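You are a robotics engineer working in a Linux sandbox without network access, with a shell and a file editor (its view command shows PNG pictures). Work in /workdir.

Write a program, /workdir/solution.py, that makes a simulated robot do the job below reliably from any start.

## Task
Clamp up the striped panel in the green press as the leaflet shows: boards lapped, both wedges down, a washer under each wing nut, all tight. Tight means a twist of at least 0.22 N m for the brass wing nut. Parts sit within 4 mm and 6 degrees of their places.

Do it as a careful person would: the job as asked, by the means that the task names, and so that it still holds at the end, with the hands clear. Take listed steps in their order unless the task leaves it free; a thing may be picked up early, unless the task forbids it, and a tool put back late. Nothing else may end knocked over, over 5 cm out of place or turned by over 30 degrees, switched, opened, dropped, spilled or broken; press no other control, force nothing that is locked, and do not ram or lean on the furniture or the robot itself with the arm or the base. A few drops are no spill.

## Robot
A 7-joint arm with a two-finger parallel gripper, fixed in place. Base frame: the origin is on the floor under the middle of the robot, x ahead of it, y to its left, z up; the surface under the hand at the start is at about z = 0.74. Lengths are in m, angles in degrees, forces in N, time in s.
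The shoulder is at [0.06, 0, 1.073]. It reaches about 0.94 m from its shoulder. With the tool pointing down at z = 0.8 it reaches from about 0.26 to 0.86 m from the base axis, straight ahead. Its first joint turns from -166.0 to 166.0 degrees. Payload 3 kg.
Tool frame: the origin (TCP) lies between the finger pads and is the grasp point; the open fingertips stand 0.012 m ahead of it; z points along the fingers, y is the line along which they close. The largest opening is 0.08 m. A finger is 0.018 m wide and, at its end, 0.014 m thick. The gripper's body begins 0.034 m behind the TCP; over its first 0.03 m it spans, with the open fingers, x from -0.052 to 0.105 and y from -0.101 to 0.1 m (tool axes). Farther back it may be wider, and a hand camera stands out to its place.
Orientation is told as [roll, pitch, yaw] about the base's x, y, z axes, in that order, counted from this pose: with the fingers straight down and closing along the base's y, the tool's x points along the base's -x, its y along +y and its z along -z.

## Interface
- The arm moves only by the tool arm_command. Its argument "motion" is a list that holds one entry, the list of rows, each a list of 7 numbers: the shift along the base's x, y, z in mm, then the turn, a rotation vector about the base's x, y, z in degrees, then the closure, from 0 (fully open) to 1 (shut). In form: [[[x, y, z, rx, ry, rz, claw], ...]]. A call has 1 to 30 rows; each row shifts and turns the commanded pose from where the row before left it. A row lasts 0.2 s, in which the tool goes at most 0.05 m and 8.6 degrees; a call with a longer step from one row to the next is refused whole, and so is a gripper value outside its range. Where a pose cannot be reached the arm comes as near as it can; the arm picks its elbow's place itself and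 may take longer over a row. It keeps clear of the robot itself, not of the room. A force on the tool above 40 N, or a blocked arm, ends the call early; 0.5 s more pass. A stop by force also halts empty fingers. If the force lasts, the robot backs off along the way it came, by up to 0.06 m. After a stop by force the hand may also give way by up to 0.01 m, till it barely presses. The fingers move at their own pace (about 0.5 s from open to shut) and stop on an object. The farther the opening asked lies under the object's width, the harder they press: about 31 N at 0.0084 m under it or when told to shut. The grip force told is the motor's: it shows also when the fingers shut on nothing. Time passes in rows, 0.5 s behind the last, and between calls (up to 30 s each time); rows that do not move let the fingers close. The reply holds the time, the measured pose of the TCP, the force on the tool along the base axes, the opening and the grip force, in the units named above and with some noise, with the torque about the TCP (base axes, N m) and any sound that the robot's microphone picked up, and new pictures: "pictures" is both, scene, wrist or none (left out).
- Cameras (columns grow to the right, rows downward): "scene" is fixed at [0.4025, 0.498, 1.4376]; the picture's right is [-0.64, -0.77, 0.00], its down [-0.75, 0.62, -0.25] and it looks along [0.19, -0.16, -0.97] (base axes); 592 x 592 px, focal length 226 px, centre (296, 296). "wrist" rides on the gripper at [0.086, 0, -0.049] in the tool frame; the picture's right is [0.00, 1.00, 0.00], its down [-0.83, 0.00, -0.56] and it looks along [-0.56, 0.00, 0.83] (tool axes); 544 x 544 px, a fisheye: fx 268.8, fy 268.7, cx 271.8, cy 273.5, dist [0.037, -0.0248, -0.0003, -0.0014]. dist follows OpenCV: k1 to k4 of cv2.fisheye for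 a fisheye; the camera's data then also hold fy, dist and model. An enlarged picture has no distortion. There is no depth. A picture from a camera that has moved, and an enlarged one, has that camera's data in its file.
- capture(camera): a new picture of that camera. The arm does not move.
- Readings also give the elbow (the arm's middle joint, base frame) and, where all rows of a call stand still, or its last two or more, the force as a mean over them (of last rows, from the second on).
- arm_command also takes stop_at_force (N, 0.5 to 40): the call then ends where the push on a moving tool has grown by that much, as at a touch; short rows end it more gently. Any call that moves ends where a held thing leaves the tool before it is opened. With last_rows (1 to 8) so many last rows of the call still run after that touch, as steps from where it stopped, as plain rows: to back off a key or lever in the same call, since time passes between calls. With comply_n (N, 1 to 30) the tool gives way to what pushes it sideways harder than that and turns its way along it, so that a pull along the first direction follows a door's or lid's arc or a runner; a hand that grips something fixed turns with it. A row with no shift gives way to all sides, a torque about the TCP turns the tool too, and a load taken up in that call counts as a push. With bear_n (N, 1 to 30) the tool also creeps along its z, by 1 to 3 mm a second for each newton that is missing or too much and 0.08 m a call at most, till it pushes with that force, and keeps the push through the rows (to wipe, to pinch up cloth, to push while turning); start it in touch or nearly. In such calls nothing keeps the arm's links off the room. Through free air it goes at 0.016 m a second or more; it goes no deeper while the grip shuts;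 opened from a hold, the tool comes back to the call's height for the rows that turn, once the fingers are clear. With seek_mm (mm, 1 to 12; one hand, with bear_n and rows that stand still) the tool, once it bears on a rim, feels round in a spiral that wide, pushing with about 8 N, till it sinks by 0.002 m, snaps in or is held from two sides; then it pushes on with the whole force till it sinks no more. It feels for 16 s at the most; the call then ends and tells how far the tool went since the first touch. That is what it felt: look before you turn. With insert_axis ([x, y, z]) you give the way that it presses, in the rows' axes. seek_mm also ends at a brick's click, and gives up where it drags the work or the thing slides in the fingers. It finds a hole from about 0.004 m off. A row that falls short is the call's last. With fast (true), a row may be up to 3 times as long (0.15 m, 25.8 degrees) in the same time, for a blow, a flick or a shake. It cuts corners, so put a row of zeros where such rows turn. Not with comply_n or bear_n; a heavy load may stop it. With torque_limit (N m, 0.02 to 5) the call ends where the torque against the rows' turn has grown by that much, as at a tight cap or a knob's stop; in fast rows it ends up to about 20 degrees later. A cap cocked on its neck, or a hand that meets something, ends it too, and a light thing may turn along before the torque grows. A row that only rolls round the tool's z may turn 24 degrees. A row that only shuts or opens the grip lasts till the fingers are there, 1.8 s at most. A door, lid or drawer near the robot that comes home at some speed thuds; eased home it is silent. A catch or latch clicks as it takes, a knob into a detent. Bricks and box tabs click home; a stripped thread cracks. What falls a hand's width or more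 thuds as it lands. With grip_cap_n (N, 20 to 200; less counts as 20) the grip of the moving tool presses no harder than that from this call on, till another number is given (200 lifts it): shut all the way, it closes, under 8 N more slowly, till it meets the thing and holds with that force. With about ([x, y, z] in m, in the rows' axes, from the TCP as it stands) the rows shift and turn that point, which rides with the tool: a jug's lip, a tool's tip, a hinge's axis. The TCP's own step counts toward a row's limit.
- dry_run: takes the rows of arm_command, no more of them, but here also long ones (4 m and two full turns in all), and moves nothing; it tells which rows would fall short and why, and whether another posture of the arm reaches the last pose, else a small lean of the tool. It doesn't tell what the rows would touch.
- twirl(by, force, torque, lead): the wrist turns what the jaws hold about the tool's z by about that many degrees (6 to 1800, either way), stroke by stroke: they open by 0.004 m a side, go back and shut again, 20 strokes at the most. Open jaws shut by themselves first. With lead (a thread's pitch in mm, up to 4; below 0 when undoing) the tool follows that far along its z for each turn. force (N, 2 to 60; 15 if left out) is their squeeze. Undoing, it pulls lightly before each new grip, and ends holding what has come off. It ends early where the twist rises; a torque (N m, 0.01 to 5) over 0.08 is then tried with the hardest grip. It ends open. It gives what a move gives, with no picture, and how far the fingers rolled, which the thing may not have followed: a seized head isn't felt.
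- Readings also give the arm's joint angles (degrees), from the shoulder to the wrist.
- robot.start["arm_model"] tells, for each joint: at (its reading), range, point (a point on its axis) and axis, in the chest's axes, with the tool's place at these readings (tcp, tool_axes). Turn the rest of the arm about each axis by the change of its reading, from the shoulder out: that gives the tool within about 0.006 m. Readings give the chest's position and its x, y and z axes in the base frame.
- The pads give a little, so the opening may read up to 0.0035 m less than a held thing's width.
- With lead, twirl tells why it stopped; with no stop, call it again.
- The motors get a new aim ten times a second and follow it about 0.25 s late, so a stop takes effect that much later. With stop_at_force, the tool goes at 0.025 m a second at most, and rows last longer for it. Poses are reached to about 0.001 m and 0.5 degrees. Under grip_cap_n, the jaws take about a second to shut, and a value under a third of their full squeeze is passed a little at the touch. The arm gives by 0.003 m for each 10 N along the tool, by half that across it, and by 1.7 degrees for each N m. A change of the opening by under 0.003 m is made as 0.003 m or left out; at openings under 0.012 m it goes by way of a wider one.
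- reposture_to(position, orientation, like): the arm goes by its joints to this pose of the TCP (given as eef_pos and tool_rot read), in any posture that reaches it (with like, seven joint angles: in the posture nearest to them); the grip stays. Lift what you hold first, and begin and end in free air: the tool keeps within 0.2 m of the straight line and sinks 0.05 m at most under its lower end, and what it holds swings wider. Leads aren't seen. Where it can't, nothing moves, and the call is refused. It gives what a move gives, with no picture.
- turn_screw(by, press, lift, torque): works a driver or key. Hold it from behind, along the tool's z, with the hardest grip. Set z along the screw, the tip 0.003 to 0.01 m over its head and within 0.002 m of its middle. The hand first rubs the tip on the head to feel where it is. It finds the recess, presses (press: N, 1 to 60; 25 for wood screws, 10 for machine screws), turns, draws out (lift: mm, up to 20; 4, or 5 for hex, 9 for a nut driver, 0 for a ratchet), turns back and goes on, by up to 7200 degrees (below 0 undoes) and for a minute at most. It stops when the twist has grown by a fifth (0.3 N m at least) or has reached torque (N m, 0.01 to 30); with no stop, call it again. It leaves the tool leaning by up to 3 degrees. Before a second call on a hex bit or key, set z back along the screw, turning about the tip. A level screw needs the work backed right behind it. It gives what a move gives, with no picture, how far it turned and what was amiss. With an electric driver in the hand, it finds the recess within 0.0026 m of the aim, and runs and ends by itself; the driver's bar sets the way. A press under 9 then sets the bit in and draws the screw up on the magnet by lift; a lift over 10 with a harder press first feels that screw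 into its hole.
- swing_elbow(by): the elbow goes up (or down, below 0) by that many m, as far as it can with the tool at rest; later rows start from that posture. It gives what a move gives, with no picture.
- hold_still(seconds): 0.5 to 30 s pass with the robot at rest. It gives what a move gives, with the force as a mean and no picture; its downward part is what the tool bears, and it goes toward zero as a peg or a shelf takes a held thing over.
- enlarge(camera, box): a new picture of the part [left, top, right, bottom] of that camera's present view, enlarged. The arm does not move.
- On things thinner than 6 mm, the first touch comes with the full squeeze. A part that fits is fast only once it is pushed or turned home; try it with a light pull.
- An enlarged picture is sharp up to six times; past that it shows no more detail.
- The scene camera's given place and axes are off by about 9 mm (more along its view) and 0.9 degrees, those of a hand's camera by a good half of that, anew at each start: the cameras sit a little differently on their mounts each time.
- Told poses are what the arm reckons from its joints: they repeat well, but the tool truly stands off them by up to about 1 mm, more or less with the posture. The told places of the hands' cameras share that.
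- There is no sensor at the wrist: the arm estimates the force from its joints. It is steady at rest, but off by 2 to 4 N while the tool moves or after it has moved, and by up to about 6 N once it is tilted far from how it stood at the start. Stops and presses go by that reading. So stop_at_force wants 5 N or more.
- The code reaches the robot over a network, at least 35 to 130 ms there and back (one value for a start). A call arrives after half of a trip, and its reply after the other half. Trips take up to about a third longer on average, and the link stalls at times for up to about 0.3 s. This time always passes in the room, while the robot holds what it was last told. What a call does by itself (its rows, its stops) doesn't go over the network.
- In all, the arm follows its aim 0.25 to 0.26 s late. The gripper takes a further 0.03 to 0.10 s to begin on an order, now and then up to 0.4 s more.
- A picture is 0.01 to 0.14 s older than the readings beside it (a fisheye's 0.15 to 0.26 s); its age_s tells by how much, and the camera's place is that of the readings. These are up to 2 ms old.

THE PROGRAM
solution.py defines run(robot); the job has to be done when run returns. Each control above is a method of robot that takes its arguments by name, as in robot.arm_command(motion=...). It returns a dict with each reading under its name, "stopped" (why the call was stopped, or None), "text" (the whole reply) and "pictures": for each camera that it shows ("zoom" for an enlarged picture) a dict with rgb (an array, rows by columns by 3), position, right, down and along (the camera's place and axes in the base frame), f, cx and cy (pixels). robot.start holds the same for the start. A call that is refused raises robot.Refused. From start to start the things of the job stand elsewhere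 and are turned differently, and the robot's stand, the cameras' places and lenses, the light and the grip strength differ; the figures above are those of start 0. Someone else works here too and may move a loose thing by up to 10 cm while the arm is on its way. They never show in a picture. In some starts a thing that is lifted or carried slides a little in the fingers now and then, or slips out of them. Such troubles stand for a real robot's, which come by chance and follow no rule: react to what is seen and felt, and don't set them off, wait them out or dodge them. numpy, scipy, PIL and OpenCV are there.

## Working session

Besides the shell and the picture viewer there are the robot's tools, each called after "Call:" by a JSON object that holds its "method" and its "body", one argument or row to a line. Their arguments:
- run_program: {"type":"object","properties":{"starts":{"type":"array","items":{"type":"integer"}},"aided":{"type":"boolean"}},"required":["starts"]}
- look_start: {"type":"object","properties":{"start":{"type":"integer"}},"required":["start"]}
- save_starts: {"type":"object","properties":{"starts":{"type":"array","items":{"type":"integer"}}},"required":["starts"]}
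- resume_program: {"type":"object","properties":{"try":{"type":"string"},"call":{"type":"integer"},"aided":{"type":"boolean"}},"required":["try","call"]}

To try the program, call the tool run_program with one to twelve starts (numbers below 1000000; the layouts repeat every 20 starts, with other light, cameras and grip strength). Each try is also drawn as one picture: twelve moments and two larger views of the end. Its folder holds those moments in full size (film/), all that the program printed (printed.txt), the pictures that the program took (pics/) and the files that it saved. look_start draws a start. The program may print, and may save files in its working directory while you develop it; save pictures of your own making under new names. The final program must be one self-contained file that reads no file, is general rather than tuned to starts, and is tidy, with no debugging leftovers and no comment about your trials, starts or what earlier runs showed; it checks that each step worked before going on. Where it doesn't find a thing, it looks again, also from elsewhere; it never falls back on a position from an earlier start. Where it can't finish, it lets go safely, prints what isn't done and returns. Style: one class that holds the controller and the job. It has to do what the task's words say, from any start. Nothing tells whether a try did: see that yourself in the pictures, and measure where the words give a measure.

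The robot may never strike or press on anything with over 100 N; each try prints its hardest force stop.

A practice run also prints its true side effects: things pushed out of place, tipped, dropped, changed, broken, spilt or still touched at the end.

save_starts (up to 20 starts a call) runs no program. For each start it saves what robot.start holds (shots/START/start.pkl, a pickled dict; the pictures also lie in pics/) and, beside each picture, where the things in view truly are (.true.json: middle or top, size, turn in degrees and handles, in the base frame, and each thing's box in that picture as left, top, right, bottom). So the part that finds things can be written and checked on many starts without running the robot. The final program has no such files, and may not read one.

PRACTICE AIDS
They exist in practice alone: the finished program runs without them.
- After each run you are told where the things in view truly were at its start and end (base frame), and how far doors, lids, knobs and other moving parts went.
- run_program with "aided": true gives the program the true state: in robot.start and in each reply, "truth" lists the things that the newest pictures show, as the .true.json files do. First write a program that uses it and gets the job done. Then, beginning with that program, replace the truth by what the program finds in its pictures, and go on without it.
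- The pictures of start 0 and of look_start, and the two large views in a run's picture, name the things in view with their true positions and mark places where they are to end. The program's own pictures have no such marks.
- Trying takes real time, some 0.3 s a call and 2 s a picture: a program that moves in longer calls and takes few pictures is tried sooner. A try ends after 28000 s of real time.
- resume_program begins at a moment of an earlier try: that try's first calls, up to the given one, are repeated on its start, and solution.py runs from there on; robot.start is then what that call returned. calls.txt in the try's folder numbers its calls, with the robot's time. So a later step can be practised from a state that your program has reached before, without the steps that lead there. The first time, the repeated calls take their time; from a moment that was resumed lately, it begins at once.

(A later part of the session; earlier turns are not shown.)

```bash
cd /workdir && cat src/f_stock.py src/h_job.py src/z_run.py; cat dev/cal.py
```

```text
    # ------------------------------------------------------------ taking stock

    @property
    def fixed(self):
        return [self.press, *self.placed]

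    @property
    def mats(self):
        return [part for part in self.furniture if part.kind == "mat"]

    @property
    def leaflets(self):
        return [part for part in self.furniture if part.kind == "leaflet"]

    def on_press(self, part):
        return height_under(part.pose[:3, 3], [self.press]) > MAT_Z

    def locate_leaflet(self):
        near = self.bench @ pose((0, 0.2, 0), turn(UP, 90))
        span = apply(near, block((-70, 150), (-330, 330), (0, 260)) * MM)
        view, = self.look_round(near[:3, 3], span, heading(near[:3, 0]), [(-0.3, 0, 0.44)], (-10, -20))
        self.furniture += filter(None, [find_leaflet(view, near)])

    def survey(self, frame, height):
        """Three pictures from high above a stretch of the bench."""
        centre = frame[:3, 3]
        offsets = [(-0.08, 0, height + 0.03), (-0.11, 0.15, height), (-0.11, -0.15, height)]
        rim = centre + lathe([(280, 0)]) * MM
        views = self.look_round(centre, rim, heading(centre), offsets, (10, 0, -10, -20))
        self.lift_elbow()
        return views

    def examine(self, name, rough, levels):
        """Looks closely at a patch; the part of that family which lies there, or None."""
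        group, centre = FAMILIES[name], rough[:3, 3]
        half, yaw = max(length for length, _ in group.sizes) / 2, heading(centre)
        if half > 50:
            yaw += wrapped(heading(rough[:3, 0]) - yaw, 180)
        back = 0.09 + 1.3 * half * MM
        offsets = [(-back, 0.085, 0.165), (-0.7 * half * MM, 0, 0.19 + 0.3 * half * MM), (-back, -0.085, 0.165)]
        span = apply(rough, block((-half - 20, half + 20), (-35, 35), (-15, 25)) * MM)
        views = self.look_round(centre, span, yaw, offsets)
        others = self.fixed + self.loose
        for view in views:
            mark_foreground(view, group.material, centre, others)
            ignore_edges(view, self.fixed)
        floors = height_under(apply(rough, lattice((min(half + 10, 60), 20, 0), 20)), self.mats + self.fixed)
        levels = np.r_[levels, floors, [WASHER_BAR_Z] * (name == "washer")]
        part = identify(group, rough, np.unique(levels.round(3)), views, others)
        if (part.support < group.least_support or lowest(part) < BENCH_Z - 5 * MM
                or any(gap_between(part, other) < -4 * MM or encloses(other, part.pose[:3, 3]) for other in others)):
            return None
        part.walnut = name == "board" and is_walnut(part, views)
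        return self.tell_board(part, views, others) if name == "board" else part

    def tell_board(self, board, views, others):
        """Tells which of the boards of its wood this one is, and which way round it lies."""
        variants = [thing("lapped board", board.pose @ pose(rotation=spin)) for spin in spins(UP, (0, 180))]
        for variant in variants:
            fit(variant, views, others, reach=3)
        lapped, kind, notched = best_supported(variants), "lapped board", np.inf
        if board.walnut and not any(part.walnut for part in self.placed):
            notched = self.weigh_ends(lapped, views, others, sides=[-1])
            kind = kind if notched > 0 else "first board"
        elif not board.walnut and has_plain_top(lapped, views, others):
            kind = "last board"
            if self.weigh_ends(lapped, views, others, sides=[-1, 1]) < 0:
                lapped.pose = lapped.pose @ pose(rotation=turn(UP, 180))
        board = thing(kind, lapped.pose, walnut=board.walnut, notched=notched)
        fit(board, views, others, reach=2)
        return board

    def compare_walnut_boards(self):
        """Of three walnut boards, the one that looks least notched is the edge board."""
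        boards = sorted((part for part in self.loose if part.walnut), key=lambda board: board.notched)
        kinds = [kind for kind, walnut in PANEL if walnut]
        if len(boards) == len(kinds):
            for board, kind in zip(boards, kinds):
                board.kind, board.shape = kind, SHAPES[kind]

    def weigh_ends(self, board, views, others, sides):
        """The evidence for an overhang on a board's -x side; looks at its ends till that is clear."""
        def weigh(view):
            return sum(-side * overhang_evidence(board, view, side) for side in sides)

        evidence = sum(map(weigh, views))
        outward = board.pose[:3, 1] * np.sign(board.pose[:2, 1] @ board.pose[:2, 3])
        for ahead, left in ((outward, 0), (-outward, 0.04), (-outward, -0.04)):
            if abs(evidence) < 1.1:
                end = board.pose[:3, 3] - 0.08 * ahead
                with suppress(OutOfReach):
                    view, = self.look_round(end, end + lattice((20, 20, 0), 20), heading(ahead), [(-0.12, left, 0.165)])
                    mark_foreground(view, "wood", end, others)
                    evidence += weigh(view)
        return evidence

    def add_part(self, name, rough, levels=()):
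        """Adds the part at a patch to the loose ones; tells whether one lies there."""
        count = len(self.loose)
        with suppress(OutOfReach):
            self.loose += filter(None, [self.examine(name, rough, levels)])
        return len(self.loose) > count

    def missing(self, name):
        group = FAMILIES[name]
        return group.count - sum(part.kind in group.kinds for part in self.loose + self.placed)

    def follow_mat(self, frame, views):
        """Finds a mat. If it has been moved, the parts that lay on it have to be found anew."""
        for view in views:
            mark_foreground(view, "wood", frame[:3, 3], self.fixed)
        seen = find_mat(views, frame)
        mat = next((mat for mat in self.mats if distance(mat, seen) < 0.3), None)
        if mat is None:
            self.furniture.append(seen)
        elif np.linalg.norm(apply(seen.pose - mat.pose, mat.shape.points), axis=1).max() > 0.01:
            self.loose = [part for part in self.loose if height_under(part.pose[:3, 3], [mat]) == BENCH_Z]
            change = seen.pose @ inverse(mat.pose)
            for part in [mat, *(part for part in self.furniture if part.kind == "washer bars"
                                and distance(part, mat) < 0.25)]:
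                part.pose = change @ part.pose

    def take_stock(self, wanted=None, places=MAT_PLACES, height=0.34):
        """Finds the loose parts that are not yet known, from above these places beside the press.

        Patches that came to nothing before are only tried again for the wanted family.
        """
        frames = [self.bench @ pose((right, -0.03, MAT_Z - BENCH_Z)) for right in places]
        surveys = [(frame, self.survey(frame, height)) for frame in frames]
        for frame, views in surveys * (places == MAT_PLACES):
            self.follow_mat(frame, views)
        for name, group in FAMILIES.items():
            found = []
            for frame, views in surveys * (self.missing(name) > 0):
                for view in views:
                    mark_foreground(view, group.material, frame[:3, 3], self.fixed + self.loose + self.leaflets)
                found += patches(views, frame[:3, 3], 0.3, BENCH_Z + group.height * MM, group.sizes)
            tries = 6 if name == wanted else 4
            for patch in sorted(found, key=lambda patch: -self.promise(name, patch)):
                if tries and self.missing(name) > 0 and self.promise(name, patch) > (-1 if name == wanted else 0):
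                    if not self.add_part(name, patch.pose):
                        self.false_patches.append((name, patch))
                        tries -= 1
        self.compare_walnut_boards()

    def promise(self, name, patch):
        """How likely a patch is to be a part of that family which is not yet known."""
        right, away, _ = apply(inverse(self.bench), patch.pose[:3, 3])
        front = BENCH_FRONT + (0.012 if name in ("caul", "board") else -0.015)
        if (abs(right) > BENCH_HALF_LENGTH - 0.03 or not front < away < 0.3
                or any(distance(part, patch) < 0.02 for part in self.loose)):
            return -np.inf
        corner = SHAPES["mat"].points.max(0)[:2]
        off_mats = min(np.linalg.norm(np.maximum(np.abs(inverse(mat.pose) @ patch.pose)[:2, 3] - corner, 0))
                       for mat in self.mats)
        in_vain = sum(old_name == name and distance(old, patch) < 0.015 for old_name, old in self.false_patches)
        return patch.score - min(2.5 * off_mats, 0.4) - 0.6 * np.sqrt(in_vain)

    def parts_for(self, place):
        """The loose parts that would fit a place. Where none is known, looks again, also from elsewhere."""
        name = family_of(place.kind)
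        for round_number, (places, height) in enumerate([*SEARCH_ROUNDS, (None, None)]):
            parts = [part for part in self.loose if (part.kind, part.walnut) == (place.kind, place.walnut)]
            if parts or places is None:
                return parts
            if round_number or self.missing(name) <= 0:
                self.loose = [part for part in self.loose if family_of(part.kind) != name]
            self.take_stock(name, places, height)
            for right in places * (round_number > 0):
                if self.missing(name) > 0:
                    self.seek_stray(name, apply(self.bench, (right, 0, 0)))

    def seek_stray(self, name, place):
        """Seeks a part that may have fallen onto the press or onto other parts; tells whether it was found."""
        centre = np.array([*place[:2], BENCH_Z + 0.046])
        offsets = [(-0.11, 0.1, 0.21), (-0.04, 0, 0.25), (-0.11, -0.1, 0.21)]
        views = self.look_round(centre, centre + lathe([(160, 0)]) * MM, heading(centre), offsets)
        supports = self.mats + self.fixed + self.loose
        for view in views:
            ignore_edges(view, supports + self.leaflets)
        return any(self.add_part(name, lengthwise(guess), lowest(guess) + np.array([-4, 0, 4]) * MM)
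                   for guess in strays(FAMILIES[name], centre, views, supports)[:3])

    def find_again(self, part, stayed):
        """Takes stock to find a part; one that has probably stayed is first sought where it was last known."""
        name, place = family_of(part.kind), part.pose[:3, 3]
        rough = pose((*place[:2], height_under(place, self.mats + self.fixed) + 0.01),
                     turn(UP, heading(long_axis(part))))
        if not (stayed and (self.add_part(name, rough) or self.seek_stray(name, place))):
            self.take_stock(name)
            if not stayed and self.missing(name) > 0:
                self.seek_stray(name, place)

    # ------------------------------------------------------------ the panel and the wedges

    def lay_cauls(self, height):
        for y in (56, -56):
            self.install(order("caul", 0, y, height), self.put)

    def close_panel(self):
        """Pushes the boards that are in the press together, against the fence."""
        boards = [part for part in self.placed if family_of(part.kind) == "board"]
        places = FIRST_BOARD_X + BOARD_PITCH * np.arange(len(boards))
        free = boards[-1].seat[0, 3] / MM + 38
        self.set_opening(0)
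        self.travel(self.hand_at(free, 0, 55))
        self.lower(self.hand_at(free, 0, 30.5))
        self.move(self.hand_at(places[-1] + 29.5, 0, 30.5), stride=1.2, rest=2, stop_at_force=10)
        self.move(self.hand_at(free, 0, 30.5), self.hand_at(free, 0, 60), self.hand_at(places[-1], -10, 85),
                  stride=10, rest=2)
        for board, x in zip(boards, places):
            board.seat = pose((x * MM, *board.seat[1:3, 3]))
        self.placed.remove(boards[-1])
        closed = self.see_placed(boards[-1], boards[-1].seat)
        self.count_in(boards[-1])
        if not closed:
            raise Mishap("the boards did not close up")

    def lay_panel(self):
        x = FIRST_BOARD_X
        for index, (kind, walnut) in enumerate(PANEL):
            if kind == "last board" or x > FIRST_BOARD_X + BOARD_PITCH * index + 6:
                self.persist("boards", self.close_panel)
                x = self.placed[-1].seat[0, 3] / MM + BOARD_PITCH
            board = self.install(order(kind, x + BOARD_GAP, 0, 23.3, (0,), 9, walnut), self.put)
            x = max(board.seat[0, 3] / MM + 40 * abs(board.seat[1, 0]), x + BOARD_GAP / 2) + BOARD_PITCH

    def put_wedge(self, seat, most_drop):
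        part = self.held
        self.insert(seat, most_drop, force=20, short=15 * MM)
        seat = shifted(seat, UP * ((self.tool @ part.in_hand)[2, 3] - (self.press.pose @ seat)[2, 3]))
        self.let_go()
        part.pose = self.press.pose @ seat
        return self.count_in(part)

    def press_wedge(self, wedge):
        """Presses a wedge down with the shut fingers, which also measure how far down it is."""
        x, y, z = wedge.seat[:3, 3] / MM
        self.set_opening(0)
        self.travel(self.hand_at(x, y, z + 48))
        for past in (5, 8, 10, 11):
            self.move(self.hand_at(x, y, WEDGE_DOWN - past), stride=1.5, rest=2)
            proud = apply(inverse(self.press.pose), self.tool[:3, 3])[2] / MM - WEDGE_DOWN
            self.move(shifted(self.tool, (past + proud + 4) * MM * UP), stride=10, rest=1)
            if proud < 1:
                break
        wedge.seat[2, 3] = (26.5 + max(proud, 0)) * MM
        wedge.pose = self.press.pose @ wedge.seat
        if abs(proud) > 3:
            raise Mishap("a wedge is not down in its slot")

    def set_wedges(self):
        wedges = []
        for y in (22, -22):
            wedges.append(self.install(order("wedge", 97.4, y, 30, most_drop=8), self.put_wedge))
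            self.persist("wedge", self.press_wedge, wedges[-1])
        for wedge in wedges:
            self.persist("wedge", self.press_wedge, wedge)

    # ------------------------------------------------------------ the washers and the nuts

    def lay_washers(self):
        for x, y, _ in STUDS / MM:
            self.install(order("washer", x, y, 48.4, range(0, 360, 15), 8), self.put)

    def hand_on(self, nut, yaw, rise=0.0):
        return pose(nut.pose[:3, 3] + UP * (NUT_GRIP + rise), tool_axes(yaw))

    def stroke_start(self, nut):
        """The yaw at which the fingers meet the flats of a nut's hub with room for a stroke."""
        least = heading(nut.pose[:3, 3]) + STROKE_END + 45
        return least + (heading(nut.pose[:3, 0]) - NUT_FLATS - least) % 180

    def come_to_nut(self, nut):
        """Brings the open fingers round a nut that stands on its stud, unless they are there."""
        if np.linalg.norm((self.tool - self.hand_on(nut, 0))[:3, 3]) < 8 * MM:
            return
        self.move(shifted(self.tool, 0.03 * UP), stride=12)
        self.lift_elbow()
        self.set_opening(0.03)
        yaw = self.stroke_start(nut)
        self.travel(self.hand_on(nut, yaw, 0.03), rest=2)
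        self.follow_press(self.look(apply(self.tool, block((-60, 90), (-80, 80), (45, 80)) * MM)))
        self.see_nut(nut)
        yaw += wrapped(self.stroke_start(nut) - yaw, 180)
        self.move(self.hand_on(nut, yaw, 0.025))
        if not self.lower(self.hand_on(nut, yaw, 3 * MM)):
            raise Mishap("the fingers did not get round a nut")
        self.set_opening(NUT_SWEEP)

    def grip_nut(self, nut):
        """Winds the open fingers back round a nut and shuts them on its hub."""
        start = self.stroke_start(nut)
        self.command([(0, 0, 3, 0, 0, 0), *roll_rows(start - lean_and_yaw(self.tool)[1])])
        self.move(self.hand_on(nut, start))
        self.settle(self.hand_on(nut, start), 1.2 * MM)
        self.set_opening(0)
        if not 0.014 < self.opening < 0.021:
            raise Mishap("the fingers did not close on a nut's hub")

    def stroke(self, nut, degrees, torque, stride=22.5):
        """Screws the gripped nut on and lets go of it; tells how far it went and whether a torque ended that."""
        start = lean_and_yaw(self.tool)[1]
        degrees = min(degrees, start - heading(self.tool[:3, 3]) - STROKE_END)
        self.command(roll_rows(-degrees, stride), torque_limit=torque)
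        resisted, yaw = "torque" in (self.reading["stopped"] or ""), lean_and_yaw(self.tool)[1]
        self.set_opening(NUT_SWEEP)
        nut.pose = pose(nut.pose[:3, 3] - UP * THREAD_PITCH * (start - yaw) / 360, turn(UP, yaw + NUT_FLATS))
        nut.seat = inverse(self.press.pose) @ nut.pose
        return start - yaw, resisted

    def see_nut(self, nut):
        """Finds a nut on its stud and its gap to the washer, and follows the press if that was dragged."""
        view = self.look(nut.pose[:3, 3] + block((-24, 24), (-24, 24), (-18, 18)) * MM)
        under = min((part for part in self.placed if part.kind == "washer"), key=lambda part: distance(part, nut))
        seen, washer = nut_over_washer(nut, under.pose[2, 3], view)
        if seen.support < 0.4 or washer.support < 0.2:
            raise Mishap("a nut is not seen on its stud")
        nut.gap = (seen.pose - washer.pose)[2, 3] - NUT_OVER_WASHER
        yaw = heading((inverse(self.press.pose) @ seen.pose)[:3, 0])
        nut.seat = pose((*nut.seat[:2, 3], under.seat[2, 3] + NUT_OVER_WASHER + nut.gap), turn(UP, yaw))
        dragged = unit((seen.pose - nut.pose)[:3, 3] * (1, 1, 0)) * max(0.0, distance(seen, nut) - 1.2 * MM)
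        self.shift_press(thing("press", shifted(self.press.pose, dragged)))
        nut.pose = self.press.pose @ nut.seat

    def put_nut(self, seat, most_drop):
        """Sets the held nut on its stud and gives it half a turn."""
        nut = self.held
        self.insert(shifted(seat, -1.5 * MM * UP), most_drop, short=3.5 * MM)
        nut.pose, self.held = self.press.pose @ seat, None
        self.stroke(nut, 180, NUT_TORQUES[0])
        self.see_nut(nut)
        return self.count_in(nut)

    def run_down(self, nut):
        """Screws a nut down till it nearly meets its washer, bearing on it till its thread has taken."""
        self.come_to_nut(nut)
        for _ in range(12):
            if nut.gap < NUT_GAP + 0.25 * MM:
                return
            started = nut.gap < 6.1 * MM
            degrees = min((nut.gap - NUT_GAP) / THREAD_PITCH * 360, 900 if started else 180)
            while degrees > 30:
                self.grip_nut(nut)
                if not started:
                    self.move(shifted(self.tool, -1.5 * MM * UP))
                turned, resisted = self.stroke(nut, degrees, NUT_TORQUES[0])
                degrees = 0 if resisted else degrees - max(turned, 30)
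            self.see_nut(nut)
        raise Mishap("a nut does not run down its stud")

    def tighten(self, nut, torque):
        self.come_to_nut(nut)
        for _ in range(8):
            self.grip_nut(nut)
            _, resisted = self.stroke(nut, 180, torque, stride=6)
            self.see_nut(nut)
            if resisted and nut.gap < 0.8 * MM:
                return
        raise Mishap("a nut does not come tight")

    def screw_nuts(self):
        nuts = []
        for x, y, _ in STUDS / MM:
            nuts.append(self.install(order("nut", x, y, 63.1, range(0, 360, 15), 0), self.put_nut))
            self.persist("nut", self.run_down, nuts[-1])
        for torque, nut in product(NUT_TORQUES, nuts):
            self.persist("nut", self.tighten, nut, torque)

    # ------------------------------------------------------------ the job

    def get_ready(self):
        self.find_press()
        self.locate_leaflet()
        self.take_stock()
        self.furniture += [thing("washer bars", pose((*part.pose[:2, 3], WASHER_BAR_Z))) for part in self.loose
                           if part.kind == "washer" and lowest(part) > MAT_Z + 4 * MM]

    def stand_clear(self):
        with suppress(Mishap, self.robot.Refused):
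            self.free_hand()
        if self.press:
            with suppress(Mishap, self.robot.Refused):
                self.travel(self.hand_at(0, 0, 250))

    def steps(self):
        return [("finding the press and the parts", self.get_ready),
                ("the lower cauls", lambda: self.lay_cauls(8.3)),
                ("the boards", self.lay_panel),
                ("the wedges", self.set_wedges),
                ("the upper cauls", lambda: self.lay_cauls(38.3)),
                ("the washers", self.lay_washers),
                ("the wing nuts", self.screw_nuts)]

    def work(self):
        steps = self.steps()
        try:
            while steps:
                steps[0][1]()
                steps.pop(0)
            print("The panel is clamped up.")
        except (Mishap, self.robot.Refused) as trouble:
            print(f"Stopped because {trouble}. Not done: {', '.join(name for name, _ in steps)}.")
        self.stand_clear()


def run(robot):
    PanelClamper(robot).work()
exec(open('/workdir/dev/lib.py').read())
import os
_pi=press_in; S=[]
def press_in(v,r): p=_pi(v,r); S.append((p.pose.copy(),p.support)); return p
for r in sorted(sum((glob.glob(f'/workdir/runs/{g}') for g in sys.argv[1:]),[])):
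    r=os.path.basename(r); D=loadlog(r,lambda v:v.tag=='press'); V=D['views'][:5]; S.clear()
    told=inverse(V[0].tool)@V[0].camera; t=V[4].tool; yaw=heading(-t[:3,0]); rough=pose(t[:3,3],turn(UP,yaw-90))@pose((0,.04,-.055))
    p,m=calibrate(rough,V,told); d=inverse(told)@m
    print(r[-2:],'%.2f z%.1f'%(p.support,p.pose[2,3]*1e3),(d[:3,3]*1e3).round(0),'|',' '.join('%.0f(%.2f)'%(np.linalg.norm((q-p.pose)[:3,3])*1e3,s) for q,s in S))
```

```bash
cd /workdir && cat src/b_vision.py; cat dev/lib.py | head -60; nproc
```

```text
# ---------------------------------------------------------------- pictures

COLOUR_AXES = np.array([[0.233, 1.5, -1.25], [0.233, 0, 2.5], [0.233, -1.5, -1.25]], np.float32)


def camera_pose(picture):
    axes = np.array([picture["right"], picture["down"], picture["along"]]).T
    return pose(picture["position"], Rotation.from_matrix(axes).as_matrix())


def picture_pixels(picture, local):
    """Where points given in a camera's own axes show in its picture, fisheye or not."""
    off_axis = np.maximum(np.linalg.norm(local[..., :2], axis=-1, keepdims=True), 1e-9)
    angle = np.arctan2(off_axis, local[..., 2:])
    if "dist" in picture:
        radius = angle * np.polyval([*picture["dist"][::-1], 1], angle ** 2)
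    else:
        radius = np.tan(np.minimum(angle, 1.5))
    return local[..., :2] / off_axis * radius * picture["f"] + (picture["cx"], picture["cy"])


def make_view(picture, tool, mount, opening):
    """An enlarged picture of the wrist camera, with the hand's state when it was taken.

    The layers of other pictures may be added to it; then only edges that show in all of them count.
    """
    soft = np.sqrt(cv2.GaussianBlur(picture["rgb"].astype(np.float32), (0, 0), 0.7) + 4)
    return SimpleNamespace(rgb=picture["rgb"], layers=[soft @ COLOUR_AXES], f=picture["f"],
                           centre=np.array([picture["cx"], picture["cy"]]) - 0.5,
                           foreground=np.zeros(soft.shape[:2], np.float32), novel=np.ones(soft.shape[:2], np.uint8),
                           tool=tool, camera=tool @ mount, opening=opening)


def pixels(view, local):
    return local[..., :2] / np.maximum(local[..., 2:], MM) * view.f + view.centre


def project(view, points):
    return pixels(view, apply(inverse(view.camera), points))


def sample(image, where, outside=None):
    where = where.astype(np.float32)
    border = cv2.BORDER_REPLICATE if outside is None else cv2.BORDER_CONSTANT
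    return cv2.remap(image, where[..., 0], where[..., 1], cv2.INTER_LINEAR, borderMode=border,
                     borderValue=(outside or 0,) * 4)


def hand_parts(tool, opening, behind="palm"):
    """The fingers, and behind them the palm as the camera sees it or the hand's whole body."""
    fingers = [thing("finger", tool @ pose((0, side * opening / 2, 0), np.diag([1, side, 1])))
               for side in (1, -1)]
    return fingers + [thing(behind, tool)]


def hidden(points, eye, part, margin):
    """Which points lie behind a part, grown by the margin, as seen from the eye."""
    back = inverse(part.pose)
    points, eye = apply(back, points), apply(back, eye)
    result = np.zeros(len(points), bool)
    for faces in part.shape.planes:
        start = points @ faces[:, :3].T + faces[:, 3] - margin
        end = faces[:, :3] @ eye + faces[:, 3] - margin
        crossing = start / np.where(start == end, 1e-12, start - end)
        enters = np.where(end < start, crossing, 0).max(1)
        leaves = np.where(end >= start, crossing, 1).min(1)
        result |= np.maximum(enters, 0) < np.minimum(leaves, 1)
    return result


def in_picture(part, edges, view):
    where = project(view, apply(part.pose, edges[:, :3]))
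    return edges[((where > 6) & (where < len(view.rgb) - 7)).all(1)]


def outline_edges(part, view):
    """The rows of a part's edges that are outlines or creases from where the camera is."""
    edges = part.shape.edges
    to_eye = apply(inverse(part.pose), view.camera[:3, 3]) - edges[:, :3]
    first, second = ((edges[:, k:k + 3] * to_eye).sum(1) > 0 for k in (6, 9))
    return edges[(first != second) | (first & (edges[:, 12] > 0))]


def visible_edges(part, view, others=()):
    """The outlines and creases that neither the part itself, the hand nor the others hide."""
    edges = in_picture(part, outline_edges(part, view), view)
    for other in [part, *hand_parts(view.tool, view.opening), *others]:
        margin = -0.5 * MM if other is part else 0.3 * MM
        edges = edges[~hidden(apply(part.pose, edges[:, :3]), view.camera[:3, 3], other, margin)]
    return edges


def silhouette(view, parts):
    mask = np.zeros(view.rgb.shape[:2], np.uint8)
    for part in parts:
        for corners in part.shape.corners:
            where = np.clip(project(view, apply(part.pose, corners)), -9000, 9000)
            cv2.fillConvexPoly(mask, cv2.convexHull(where.round().astype(np.int32)), 1)
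    return mask


def find_edges(view, where, normals, reach):
    """For each pixel, the offset along its normal to the likeliest edge, and that edge's strength."""
    offsets = np.linspace(-reach - 1, reach + 1, int(4 * min(reach, 8)) + 5)
    lines = where[:, None] + normals[:, None] * offsets[:, None]
    across = normals[:, None, ::-1] * (1.5, -1.5)
    profiles = np.array([sum(sample(layer, lines + k * across) for k in (-1, 0, 1)) / 3 for layer in view.layers])
    slope = np.linalg.norm(profiles[:, :, 2:] - profiles[:, :, :-2], axis=3).min(0)
    left, middle, right, offsets = slope[:, :-2], slope[:, 1:-1], slope[:, 2:], offsets[2:-2]
    merit = np.where((middle >= left) & (middle >= right), middle, 0)
    merit = np.sqrt(merit) * np.exp(-0.6 * (offsets / reach) ** 2)
    best = np.arange(len(where)), merit.argmax(1)
    bend = np.minimum(left[best] - 2 * middle[best] + right[best], -1e-6)
    fine = np.clip((left[best] - right[best]) / bend / 2, -1, 1) * (offsets[1] - offsets[0])
    return offsets[best[1]] + fine, np.where(merit[best] > 0, middle[best], 0)


def edge_equations(part, view, edges, reach):
    """For a part's edge points: pixel offsets and lengths, how clear they are, and their slopes
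    by the part's pose and by the camera's."""
    relative = inverse(view.camera) @ part.pose
    local = apply(relative, edges[:, :3])
    where = pixels(view, local)
    along = pixels(view, apply(relative, edges[:, :3] + edges[:, 3:6] * MM)) - where
    normals = unit(along)[:, ::-1] * (-1, 1)
    offsets, strength = find_edges(view, where, normals, reach)
    slope = np.c_[normals, -(normals * local[:, :2]).sum(1) / local[:, 2]] * view.f / local[:, 2:]
    own = slope @ relative[:3, :3]
    return (offsets, np.linalg.norm(along, axis=1) * edges[:, 13], np.clip(strength / 0.6 - 0.3, 0, 1),
            np.c_[own, np.cross(edges[:, :3], own)], -np.c_[slope, np.cross(local, slope)])


def spread(millimetres, degrees):
    return np.r_[np.broadcast_to(millimetres, 3) * MM, np.radians(np.broadcast_to(degrees, 3))]


ARM_PLAY = spread(0.35, 0.1)
EXACT = np.full(6, 1e-7)


def fit(part, views, others=(), reach=6, doubt=spread(10, 20), play=ARM_PLAY, mount_doubt=EXACT,
        with_fingers=False, axes=np.eye(3)):
    """Moves a part's pose till its edges lie on those of the views.

    The edges are sought within reach (mm) at first. Doubt is how far the pose may be off in the
    given axes, play how far each view's pose and mount_doubt how far the camera's mount. Sets
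    part.support, the share of its edges that were found. Returns the mount's correction.
    """
    limits = np.r_[doubt, mount_doubt, np.tile(play, len(views))]
    state, part.support = np.zeros(len(limits)), 0.0
    for share in (1, 0.7, 0.45, 0.25, 0.12, 0, 0):
        equations, found = [], []
        to_own = np.kron(np.eye(2), part.pose[:3, :3].T @ axes)
        for index, told in enumerate(views):
            own = slice(12 + 6 * index, 18 + 6 * index)
            for target in [part, *hand_parts(told.tool, told.opening)[:2 * with_fingers]]:
                depth = max(np.linalg.norm(told.camera[:3, 3] - target.pose[:3, 3]), 0.08)
                width = np.clip(share * reach * MM * told.f / depth, 2, 40)
                view = copy(told)
                view.camera = nudged(told.camera, state[6:12] + state[own] * (target is part))
                edges = (visible_edges(part, view, others) if target is part
                         else in_picture(target, target.shape.marks, view))
                if len(edges) == 0:
                    continue
                offsets, lengths, weights, by_part, by_camera = edge_equations(target, view, edges, width)
                rows = np.zeros((len(edges), len(state)))
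                rows[:, 6:12] = by_camera
                if target is part:
                    rows[:, :6], rows[:, own] = by_part @ to_own, by_camera
                    near = np.exp(-(offsets / max(1, 0.3 * MM * view.f / depth)) ** 2)
                    novel = sample(view.novel, project(view, apply(part.pose, edges[:, :3]))[None])[0]
                    found.append((weights * near * novel, lengths * np.maximum(novel, 0.25)))
                equations.append((rows, offsets, weights, np.full(len(edges), max(0.5, width / 4))))
        if not found:
            return np.zeros(6)
        rows, offsets, weights, widths = map(np.concatenate, zip(*equations))
        step = np.zeros(len(state))
        for _ in range(4):
            weighted = rows.T * weights / (widths ** 2 + (offsets - rows @ step) ** 2) / 10
            step = np.linalg.solve(weighted @ rows + np.diag(limits ** -2.0),
                                   weighted @ offsets - state / limits ** 2)
        state += step
        part.pose = nudged(part.pose, to_own @ step[:6])
    hits, lengths = map(np.concatenate, zip(*found))
    part.support = np.average(hits, weights=lengths ** 0.7 + 1e-9)
    return state[6:12]


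def edge_field(view, blur):
    """Per pixel, the doubled direction of its edge, and the outward slope of the foreground."""
    slopes = np.array([[cv2.Sobel(layer, -1, *order) / 8 for order in ((1, 0), (0, 1))] for layer in view.layers])
    (across, down), powers = slopes[0], (slopes ** 2).sum((1, 4)) + 1e-6
    scale = view.novel * powers.min(0) / (powers.min(0) + 0.1) / powers[0] / 3
    channels = [(across ** 2 - down ** 2).sum(2) * scale, 2 * (across * down).sum(2) * scale]
    channels += [-cv2.Sobel(view.foreground, -1, *order) / 8 for order in ((1, 0), (0, 1))]
    return cv2.GaussianBlur(np.dstack(channels), (0, 0), blur)


def ignore_edges(view, known):
    """Leaves the hand, the leaflet's print and the edges of known parts out of the searches in a view."""
    covered = silhouette(view, hand_parts(view.tool, view.opening) + [part for part in known if part.kind == "leaflet"])
    view.novel = 1 - cv2.dilate(covered, np.ones((7, 7), np.uint8))
    for part in known:
        edges = in_picture(part, part.shape.edges, view)
        for other in known:
            edges = edges[~hidden(apply(part.pose, edges[:, :3]), view.camera[:3, 3], other, -1.5 * MM)]
        ends = edges[:, None, :3] + (edges[:, 3:6] * edges[:, 13:] * MM)[:, None] * [[-0.5], [0.5]]
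        cv2.polylines(view.novel, project(view, apply(part.pose, ends)).round().astype(np.int32), False, 0, 5)


def search(guesses, views, shifts, step, others=None):
    """Shifts each guess to where its outline best meets the views' edges; best guesses first.

    The shifts lie about step (mm) apart. What hides the edges is only heeded if others is given.
    """
    scales = [view.f / np.linalg.norm(view.camera[:3, 3] - guesses[0].pose[:3, 3]) for view in views]
    fields = [edge_field(view, max(1.0, 0.6 * step * MM * scale)) for view, scale in zip(views, scales)]
    for guess in guesses:
        scores = np.zeros(len(shifts))
        for view, field in zip(views, fields):
            edges = outline_edges(guess, view) if others is None else visible_edges(guess, view, others)
            thinning = 1 + len(edges) // 120
            edges = edges[::thinning]
            if len(edges) == 0:
                continue
            relative = inverse(view.camera) @ guess.pose
            local = apply(relative, edges[:, :3])
            along, outward = (pixels(view, apply(relative, edges[:, :3] + way * MM)) - pixels(view, local)
                              for way in (edges[:, 3:6], edges[:, 6:9] + edges[:, 9:12]))
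            nx, ny = (unit(along)[:, ::-1] * (-1, 1)).T
            side = np.sign(nx * outward[:, 0] + ny * outward[:, 1]) * (edges[:, 12] == 0)
            wanted = np.c_[nx * nx - ny * ny, 2 * nx * ny, nx * side, ny * side]
            wanted *= np.linalg.norm(along, axis=1, keepdims=True) * thinning
            where = pixels(view, (shifts @ view.camera[:3, :3])[:, None].astype(np.float32)
                           + local.astype(np.float32))
            scores += sample(field, where, 0).reshape(len(shifts), -1) @ wanted.ravel()
        guess.pose, guess.score = shifted(guess.pose, shifts[scores.argmax()]), scores.max()
    return sorted(guesses, key=lambda guess: -guess.score)


def lattice(reaches, step):
    """Shifts on a grid of step mm, out to the reaches (mm) along x, y and z."""
    ticks = [np.arange(-(reach // step), reach // step + 1) * step for reach in reaches]
    return np.stack(np.meshgrid(*ticks), -1).reshape(-1, 3) * MM
import sys,glob,pickle,time
sys.path.insert(0,'/workdir/dev')
for f in sorted(glob.glob('/workdir/src/[a-d]_*.py')): exec(compile(open(f).read(),f,'exec'))
from data import *
np.set_printoptions(precision=2,suppress=True,linewidth=160)
def views_of(L,mount,names,err=np.zeros(6)):
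    return [make_view(L[n],camera_pose(L[n])@inverse(mount),nudged(mount,err),L[n]['opening']) for n in names]
def overlay(view,parts,others=(),col=(255,0,255),im=None):
    im=view.rgb[...,::-1].copy() if im is None else im
    for p in parts:
        e=visible_edges(p,view,[o for o in others if o is not p])
        for q in project(view,apply(p.pose,e[:,:3])): cv2.circle(im,tuple((q*16).round().astype(int).tolist()),12,col,-1,cv2.LINE_AA,4)
    return im
def sheet(ims,cols,name='/tmp/a.png',sz=None):
    ims=[cv2.resize(i,(sz,sz),interpolation=cv2.INTER_AREA) if sz else i for i in ims]
    while len(ims)%cols: ims.append(ims[0]*0)
    cv2.imwrite(name,np.vstack([np.hstack(ims[i:i+cols]) for i in range(0,len(ims),cols)]))
def label(im,t): cv2.putText(im,str(t),(5,22),0,.7,(0,255,0),2); return im
def desc(T): return f"{T[:3,3]*1e3} rpy {Rotation.from_matrix(T[:3,:3]).as_euler('xyz',degrees=True)}"
import json
KIND={'oak caul':'caul','thick washer':'washer','beech wedge':'wedge','walnut edge board':'first board','pale edge board':'last board','pale lapped board':'lapped board','walnut lapped board':'lapped board'}
def truth(k):
    out=[]
    for t in json.load(open(f'/workdir/shots/{k%20}/pics/000_scene.true.json'))['things']:
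        if t['name'] in KIND: out.append(thing(KIND[t['name']],pose(t['centre'],turn(UP,t['yaw'])),name=t['name'],tilt=t['tilt']))
    return out
def loadlog(run,want=lambda v:True):
    D=pickle.load(open(f'/workdir/runs/{run}/log.pkl','rb')); V=[]
    for v in filter(want,D['views']):
        w=make_view(dict(rgb=cv2.imdecode(v.jpg,1)[...,::-1].copy() if hasattr(v,'call') else cv2.imdecode(v.jpg,1),f=v.f,cx=v.centre[0]+.5,cy=v.centre[1]+.5),v.tool,inverse(v.tool)@v.camera,v.opening); w.tag=v.tag; w.parts=[thing(*p) for p in getattr(v,'parts',[])]; w.call=getattr(v,'call',0); V.append(w)
    D['views']=V; return D
2
```

```bash
cd /workdir && cat src/a_geometry.py; cat dev/why.py dev/plans.py dev/off.py
```

```text
"""Clamps up the striped panel in the green press, in the order of the leaflet.

Every part is found by fitting its shape to pictures of the wrist camera, is looked at again in
the fingers, and is checked in its place before the next one is fetched. Lengths are in m unless
they are multiplied by MM; poses are 4 x 4 matrices in the base frame.
"""
from bisect import bisect_left
from contextlib import suppress
from copy import copy
from itertools import count, islice, product
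from types import SimpleNamespace

import cv2
import numpy as np
from scipy.optimize import least_squares
from scipy.spatial import ConvexHull
from scipy.spatial.transform import Rotation

MM = 1e-3
UP = np.array([0.0, 0.0, 1.0])
FINGERS_DOWN = np.diag([-1.0, 1.0, -1.0])
BENCH_Z = 0.74
MAT_Z = BENCH_Z + 0.008
WASHER_BAR_Z = MAT_Z + 0.008
BENCH_HALF_LENGTH = 0.62
BENCH_FRONT = -0.21
FULL_OPENING = 0.08
NUT_OVER_WASHER = 7.5 * MM


# ---------------------------------------------------------------- poses

def pose(position=(0, 0, 0), rotation=np.eye(3)):
    result = np.eye(4)
    result[:3, :3], result[:3, 3] = rotation, position
    return result


def turn(axis, degrees):
    return Rotation.from_rotvec(np.asarray(axis, float) * degrees, degrees=True).as_matrix()


def unit(vector):
    return vector / np.maximum(np.linalg.norm(vector, axis=-1, keepdims=True), 1e-12)


def apply(frame, points):
    return np.asarray(points) @ frame[:3, :3].T + frame[:3, 3]


def inverse(frame):
    return pose(-frame[:3, :3].T @ frame[:3, 3], frame[:3, :3].T)


def shifted(frame, shift):
    return pose(frame[:3, 3] + shift, frame[:3, :3])


def nudged(frame, step):
    """The frame moved by a shift and a rotation vector, both in its own axes."""
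    return frame @ pose(step[:3], Rotation.from_rotvec(step[3:]).as_matrix())


def heading(vector):
    return np.degrees(np.arctan2(vector[1], vector[0]))


def wrapped(degrees, period=360):
    return (degrees + period / 2) % period - period / 2


def angle_between(first, second):
    return np.degrees(np.arccos(np.clip(unit(first) @ unit(second), -1, 1)))


def rotation_between(first, second):
    return turn(unit(np.cross(first, second)), angle_between(first, second))


def tool_axes(yaw, pitch=0.0):
    """Fingers down and the camera looking along yaw; pitch above 0 lifts the camera's side."""
    return turn(UP, yaw) @ turn((0, 1, 0), pitch) @ FINGERS_DOWN


# ---------------------------------------------------------------- shapes (corners in mm)

def block(xs, ys, zs, bevel=0.0, along=2):
    """A box; the bevel runs round its section as seen along the given axis."""
    corners = []
    for signs in np.ndindex(2, 2, 2):
        corner = np.array([span[side] for span, side in zip((xs, ys, zs), signs)], float)
        for axis in {0, 1, 2} - {along}:
            corners.append(corner + np.eye(3)[axis] * bevel * (1 - 2 * signs[axis]))
    return np.unique(corners, axis=0)


def capped_block(xs, ys, height, bevel=0.8):
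    """A box that stands on z = 0, with a bevel round its top."""
    inner = [(low + bevel, high - bevel) for low, high in (xs, ys)]
    return np.vstack([block(xs, ys, (0, height - bevel)), block(*inner, (height, height))])


def lathe(profile, x=0.0, y=0.0, sides=32):
    angles = np.linspace(0, 2 * np.pi, sides, endpoint=False)
    return np.vstack([np.c_[x + r * np.cos(angles), y + r * np.sin(angles), np.full(sides, z)]
                      for r, z in profile])


def prism(profile, half_width):
    return np.array([(x, y, z) for x, z in profile for y in (-half_width, half_width)], float)


def make_shape(pieces, spacing, creased=(), holes=(), most_per_edge=200):
    """A union of convex pieces, with the edge points that a camera may see of it.

    An edge point is a row: place, direction, the normals of its two faces, whether it also shows as
    a crease, and the length (mm) it stands for. Holes are (x, y, z, radius, side) circles across z.
    """
    corners = [np.asarray(piece) * MM for piece in pieces]
    hulls = [ConvexHull(piece) for piece in corners]
    planes = [np.unique(hull.equations.round(7), axis=0) for hull in hulls]
    rows = []
    for index, (points, hull) in enumerate(zip(corners, hulls)):
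        own = []
        normals = hull.equations[:, :3]
        for face, neighbours in enumerate(hull.neighbors):
            for apex, other in enumerate(neighbours):
                flatness = normals[face] @ normals[other]
                if other < face or flatness > 0.99999:
                    continue
                start, end = points[np.delete(hull.simplices[face], apex)]
                length = np.linalg.norm(end - start) / MM
                number = min(int(length / spacing + 0.7), most_per_edge)
                upright = np.abs(normals[[face, other], 2]).min() < 0.01
                crease = index in creased and flatness < (0.8 if upright else 0.6)
                own += [[*(start + (end - start) * (k + 0.5) / number), *unit(end - start),
                         *normals[face], *normals[other], crease, length / number] for k in range(number)]
        own = np.array(own)
        for other, faces in enumerate(planes):
            if other != index:
                gaps = np.sort(own[:, :3] @ faces[:, :3].T + faces[:, 3]) / MM
                on_top = (np.abs(own[:, 2]) < 0.1 * MM) & (corners[other][:, 2].max() < 0.1 * MM)
                own = own[(gaps[:, -1] > 0.3) | (on_top & (gaps[:, -2] < -0.5))]
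        rows.append(own)
    for x, y, z, radius, side in holes:
        for angle in np.linspace(0, 2 * np.pi, 24, endpoint=False):
            out = np.array([np.cos(angle), np.sin(angle), 0])
            place = (np.array([x, y, z]) + radius * out) * MM
            rows.append([[*place, *np.cross(UP, out), 0, 0, side, 0, 0, side, True, radius * np.pi / 12]])
    every = np.vstack(corners)
    edges = np.vstack(rows)
    return SimpleNamespace(corners=corners, planes=planes, edges=edges, points=every,
                           skin=np.vstack([every, edges[:, :3]]),
                           boxes=[(piece.min(0), piece.max(0)) for piece in corners],
                           radius=np.linalg.norm(every, axis=1).max())


STUDS = np.array([(x, y, 62) for x in (132, -132) for y in (56, -56)]) * MM


def press_shape():
    """Origin in the middle of the base's top, x from the fence to the wedge block."""
    pieces = [block((-155, 155), (-95, 95), (-20, 0)),
              capped_block((-100.2, 100.2), (81, 93.2), 21.5),
              capped_block((-100.2, 100.2), (-93.2, -81), 21.5),
              capped_block((-115.4, -101.2), (-40.2, 40.2), 25.8),
              capped_block((109.5, 120.2), (-42.2, 42.2), 25.8)]
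    pieces += [capped_block((102, 113), ys, 25.8)
               for ys in ((-42.2, -33.5), (-10.5, 10.5), (33.5, 42.2))]
    pieces += [lathe([(4, 0), (4, 60), (3.2, 61.8)], x, y, 24) for x, y, _ in STUDS / MM]
    return make_shape(pieces, 2.5)


def board_shape(overhang, tongue):
    """The overhang is on top toward -x, the tongue below toward +x."""
    def slab(stands_out, cut_back):
        end = 11.8 if cut_back else 18
        profile = [(-18, stands_out), (-18 + stands_out, 0), (-18, 5.8), (-16.9, 6.85),
                   (end - 1.1, 6.85), (end, 5.8), (end, 0)]
        return prism(profile, 79.5)
    return make_shape([slab(overhang, tongue), -slab(tongue, overhang)], 0.6, creased=(0, 1),
                      most_per_edge=24)


def wedge_shape():
    """Stands along z, the narrow end down, and tapers across x."""
    def section(inset):
        half = [(10.15 - inset, -26 + inset), (12.45 - inset, 12), (12.65 - inset, 26 - inset)]
        return half + [(-x, z) for x, z in half]
    return make_shape([np.vstack([prism(section(0), 9.9), prism(section(1.1), 11)])], 1.5)


def nut_shape():
    """Origin in the middle of the hub, the wings up and along x."""
    wing = np.array([(7, -4.2), (13.6, -2.2), (19.5, 6.5), (20.1, 12.8), (17.5, 16.1), (12, 16.1),
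                     (6.9, 5.5)])
    pieces = [lathe([(9.55, -5.5), (9.55, 5.5)]), prism(wing, 2.37), prism(wing * (-1, 1), 2.37)]
    return make_shape(pieces, 1.2, creased=(0,),
                      holes=[(0, 0, 5.5 * side, 4.15, side) for side in (1, -1)])


def finger_shape():
    """The finger on the +y side, its pad's face on y = 0. Its edges are those of its front."""
    shape = make_shape([block((-9, 9), (0, 14.4), (-7.5, 12)),
                        [(x, y, z) for x in (-10, 10) for y, z in ((7, -6), (15, -6), (14, -26), (27, -26))],
                        block((-11, 11), (14, 28), (-36, -24))], 2.0)
    tip = [(8.8, y, 10.05, 0, 1, 0) for y in np.arange(1.5, 13, 0.25)]
    sides = [(8.8, y, z, 0, 0, 1) for y in (9.36, 14.35) for z in np.arange(-3, 7, 0.25)]
    shape.marks = np.pad(np.array(tip + sides) * (MM, MM, MM, 1, 1, 1), ((0, 0), (0, 8)))
    return shape


SHAPES = {
    "finger": finger_shape(),
    "palm": make_shape([block((-30, 20), (-101, 101), (-70, -34))], 50),
    "body": make_shape([block((-32, 32), (-101, 101), (-130, -34)),
                        block((-54, -20), (-50, 50), (-130, -45)),
                        block((30, 103), (-50, 50), (-130, -52))], 6),
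    "flange": make_shape([lathe([(52, -290), (52, -130)], sides=10), block((-35, 35), (-88, 88), (-165, -130))], 12),
    "wrist": make_shape([lathe([(40, -62), (70, -25), (70, 25), (40, 62)], sides=10)], 12),
    "washer bars": make_shape([lathe([(24, -8), (24, -2)], sides=8)], 6),
    "wall": make_shape([block((0, 300), (-900, 900), (0, 900))], 900),
    "wall lamp": make_shape([block((-700, -555), (-900, -50), (150, 900))], 900),
    "leaflet": make_shape([prism([(0, 7), (3, 5), (153, 263), (150, 265)], 210)], 6),
    "mat": make_shape([block((-125, 125), (-165, 165), (-8, 0))], 6),
    "press": press_shape(),
    "caul": make_shape([block((-144.7, 144.7), (-11, 11), (-8, 8), 0.5, along=0)], 1.0, creased=(0,),
                       holes=[(x, 0, 7.6 * side, 4.7, side) for x in (-132, 132) for side in (1, -1)],
                       most_per_edge=50),
    "first board": board_shape(overhang=False, tongue=True),
    "lapped board": board_shape(overhang=True, tongue=True),
    "last board": board_shape(overhang=True, tongue=False),
    "wedge": wedge_shape(),
    "washer": make_shape([lathe([(12.1, -2), (12.1, 2)], sides=48)], 1.2, creased=(0,),
                         holes=[(0, 0, 2 * side, 4.35, side) for side in (1, -1)]),
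    "nut": nut_shape(),
}

NUMBERS = count()


def thing(kind, frame, **more):
    return SimpleNamespace(number=next(NUMBERS), kind=kind, shape=SHAPES[kind], pose=frame, **more)


def gap_between(first, second, most=0.02):
    """About how far two parts are apart, up to a most; below 0 where they overlap."""
    if np.linalg.norm(first.pose[:3, 3] - second.pose[:3, 3]) > first.shape.radius + second.shape.radius + most:
        return most
    for one, other in ((first, second), (second, first)):
        points = apply(inverse(other.pose) @ one.pose, one.shape.skin)
        least, greatest = points.min(0), points.max(0)
        for faces, (low, high) in zip(other.shape.planes, other.shape.boxes):
            if (least < high + most).all() and (greatest > low - most).all():
                beyond = np.maximum(low - points, points - high)
                near = beyond.max(1) < most
                if near.any():
                    outside = np.linalg.norm(np.maximum(beyond[near], 0), axis=1)
                    inside = (points[near] @ faces[:, :3].T + faces[:, 3]).max(1)
                    most = min(most, np.where(outside > 0, np.maximum(inside, outside), inside).min())
                    if most <= 0:
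                        return most
    return most


def encloses(part, point):
    local = np.r_[apply(inverse(part.pose), point), 1]
    return any((faces @ local < MM).all() for faces in part.shape.planes)


def distance(first, second):
    """How far the middles of two things are apart, seen from above."""
    return np.linalg.norm((first.pose - second.pose)[:2, 3])


def long_axis(part):
    return part.pose[:3, np.ptp(part.shape.points, axis=0).argmax()]


def lengthwise(part):
    """A frame in a part's middle with a level y. Its x runs along the part, and is level too unless that is long."""
    axis = long_axis(part)
    pitch = angle_between(axis, UP) - 90 if part.shape.radius > 0.05 else 0
    return pose(part.pose[:3, 3], turn(UP, heading(axis)) @ turn((0, 1, 0), pitch))


def lowest(part):
    return apply(part.pose, part.shape.points)[:, 2].min()


def height_under(positions, parts):
    """The height of the highest surface of the bench or of these parts at a position, or at each of many."""
    height = np.full(np.shape(positions)[:-1], BENCH_Z)
    for part in parts:
        start = apply(inverse(part.pose), np.multiply(positions, (1, 1, 0)))
        for faces in part.shape.planes:
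            rise, room = faces[:, :3] @ part.pose[2, :3], -faces[:, 3] - start @ faces[:, :3].T
            top = (room[..., rise > 0.01] / rise[rise > 0.01]).min(-1)
            height = np.where((rise * top[..., None] < room + 0.1 * MM).all(-1), np.maximum(height, top), height)
    return height[()]


# ---------------------------------------------------------------- the arm

def arm_frames(model, joints):
    """The joints' points and axes, and the tool's pose, in the chest's axes."""
    frame, points, axes = np.eye(4), [], []
    for point, axis, change in zip(model["point"], model["axis"], joints - model["at"]):
        points.append(apply(frame, point))
        axes.append(frame[:3, :3] @ axis)
        rotation = cv2.Rodrigues(axis * np.radians(change))[0]
        frame = frame @ pose(point - rotation @ point, rotation)
    return np.array(points), np.array(axes), frame @ model["tool"]


def solve_joints(model, target):
    """The elbow-up joint angles that give a tool pose in the chest's axes, or None."""
    low, high = model["range"].T
    azimuth = heading(target[:3, 3] - model["point"][0])
    upright = rotation_between(target[:3, 2], -UP) @ target[:3, :3]
    roll = wrapped(azimuth - heading(-upright[:, 0]) - (low[6] + high[6]) / 2) + (low[6] + high[6]) / 2
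    joints = np.array([azimuth, 15, 0, 115, 0, 50, roll], float)
    ease = np.array([1, 1, 0.15, 1, 1, 1, 1])
    for _ in range(40):
        points, axes, tool = arm_frames(model, joints)
        spin = cv2.Rodrigues(target[:3, :3] @ tool[:3, :3].T)[0].ravel()
        error = np.r_[target[:3, 3] - tool[:3, 3], 0.3 * spin]
        if np.linalg.norm(error) < 0.3 * MM:
            return joints
        jacobian = np.c_[np.cross(axes, tool[:3, 3] - points), 0.3 * axes].T * ease
        step = np.degrees(ease * (jacobian.T @ np.linalg.solve(
            jacobian @ jacobian.T + 1e-4 * np.eye(6), error)))
        joints = np.clip(joints + step * min(1, 25 / np.abs(step).max()), low + 2, high - 2)
    return None
exec(open('/workdir/dev/off.py').read())
import collections
def why(s,part,grip,tool=None,extra=4*MM):
    tool=part.pose@grip.pose if tool is None else tool
    lean=angle_between(tool[:3,2],-UP)
    if lean>60: return 'lean'
    for h in hand_parts(tool,grip.width+extra,'body'):
        if lowest(h)<BENCH_Z+.0005: return h.kind+'/bench'
        for o in s.obstacles(without=part):
            if gap_between(h,o,.006)<.0005: return h.kind+'/'+o.kind
    if not s.reaches(tool): return 'reach' if s.joints_for(tool) is None else 'reach2'
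    return 'ok'
def near(s,kind,x,y):
    L=s.loose+([s.wanted] if s.wanted else [])
    return min((p for p in L if kind in p.kind),key=lambda p:np.linalg.norm(apply(inverse(s.press.pose),p.pose[:3,3])[:2]*1e3-(x,y)))
def tally(s,p):
    print(p.kind,P(s,p.pose),'r %.3f'%np.linalg.norm(p.pose[:2,3]-(.06,0)))
    for ex in (1,0): print('  exact' if ex else '  other',dict(collections.Counter(why(s,p,g) for g in GRIPS[p.kind] if g.exact==ex)))
def last(run): return max(int(f.split('_')[-1][:-4]) for f in glob.glob(f'/workdir/runs/{run}/ck_*'))
def before(run,call): return offline(run,max(c for c in (int(f.split('_')[-1][:-4]) for f in glob.glob(f'/workdir/runs/{run}/ck_*')) if c<=call))
def loadviews(run,want):
    D=_pk.load(open(f'/workdir/runs/{run}/log.pkl','rb')); V=[]
    for v in filter(want,D['views']):
        w=make_view(dict(rgb=cv2.imdecode(v.jpg,1)[...,::-1].copy(),f=v.f,cx=v.centre[0]+.5,cy=v.centre[1]+.5),v.tool,inverse(v.tool)@v.camera,v.opening); w.tag=v.tag; w.parts=[thing(*p) for p in v.parts]; w.call=v.call; V.append(w)
    return V
exec(open('/workdir/dev/why.py').read())
import io,contextlib,os
def orders(): return [order('caul',0,y,8.3) for y in(56,-56)]+[order(k,-82.5+30.3*i,0,23.3,(0,),9,w) for i,(k,w) in enumerate(PANEL)]+[order('wedge',97.4,y,30,most_drop=8) for y in(22,-22)]+[order('caul',0,y,38.3) for y in(56,-56)]+[order('washer',x,y,48.4,range(0,360,15),8) for x,y,_ in STUDS/MM]+[order('nut',x,y,63.1,range(0,360,15),0) for x,y,_ in STUDS/MM]
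def stock(run):
    cks=sorted(int(f.split('_')[-1][:-4]) for f in glob.glob(f'/workdir/runs/{run}/ck_*'))
    if not cks: return None
    s=offline(run,cks[0])
    if s.missing('wedge') and os.path.exists(f'/workdir/runs/{run}/log.pkl'):
        for n in _pk.load(open(f'/workdir/runs/{run}/log.pkl','rb'))['notes']:
            if n['kind']=='wedge' and n['support']>.65 and s.missing('wedge') and all(distance(p,thing('wedge',n['pose']))>.01 for p in s.loose): s.loose.append(thing('wedge',n['pose'],walnut=False))
    return s
def play(s,upto=99,start=0):
    out=[]; T=['']; last=[None]
    def pick(q): last[0]=q
    def aside(q):
        p=q.part; T[0]+=f'[c{q.cost:.0f} r{q.risk:.1f} l{lean_of(p.pose@q.grip.pose):.0f} t{angle_between(q.goal[:3,2],UP):.0f} d{q.drop*1e3:.0f}]'; p.pose=settled(p.kind,q.goal,MAT_Z).pose; s.loose.remove(p); s.loose.append(p)
    def push(q): T[0]+=f'[push {(s.press.pose[:2,:2].T@(q.goal-q.part.pose)[:2,3]*1e3).round()}]'; q.part.pose=q.goal
    s.pick,s.lay_aside,s.push,s.lift_elbow=pick,aside,push,lambda:0
    s.parts_for=lambda o:[p for p in s.loose if (p.kind,p.walnut)==(o.kind,o.walnut)]
    for o in orders()[start:upto]:
        T[0]=o.kind[0]
        try:
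            with contextlib.redirect_stdout(io.StringIO()): s.fetch(o)
        except Mishap as m: out.append(T[0]+':'+str(m)[:14].upper()); continue
        q=last[0]; p=q.part; out.append(T[0]+(f'{q.drop*1e3:.0f}' if q.drop>.0005 else '')+(f'r{q.risk:.1f}' if q.risk>1.5 else ''))
        s.loose.remove(p); p.pose=s.press.pose@shifted(o.seats[0],UP*{'wedge':-.0035,'nut':-.007}.get(o.kind,0)); s.count_in(p)
    return ' '.join(out)
if len(sys.argv)>1:
  for g in sys.argv[1:]:
    for r in sorted(glob.glob(f'/workdir/runs/{g}')):
        r=os.path.basename(r); s=stock(r); t0=time.time()
        if s: print(r[-2:],play(s),'%.0fs'%(time.time()-t0),flush=True)
# offline: exec this, then s=offline(run,call)
import glob,sys,time
exec(compile(''.join(open(f).read() for f in sorted(glob.glob('/workdir/src/[a-y]_*.py')))+open('/workdir/dev/hook.py').read(),'all','exec'))
def offline(run,call): return restore(SimpleNamespace(start={}),run,call)
```

```bash
cd /workdir && time python3 dev/cal.py '041_start15' '041_start1' '041_start5'
```

```text
t1 0.81 z759.3 [ 5. -2.  6.] | 8(0.84) 8(0.70) 7(0.82) 7(0.69) 8(0.84) 7(0.82) 8(0.85) 7(0.77) 12(0.66)
15 0.80 z764.0 [-3.  0.  2.] | 3(0.83) 3(0.66) 4(0.82) 4(0.69) 3(0.83) 4(0.82) 4(0.79) 4(0.77) 3(0.77)
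t5 0.81 z758.8 [-0.  1.  1.] | 6(0.88) 6(0.74) 4(0.84) 4(0.71) 6(0.87) 4(0.84) 6(0.84) 5(0.76) 3(0.74)
real	0m7.355s
user	0m13.475s
sys	0m0.320s
```

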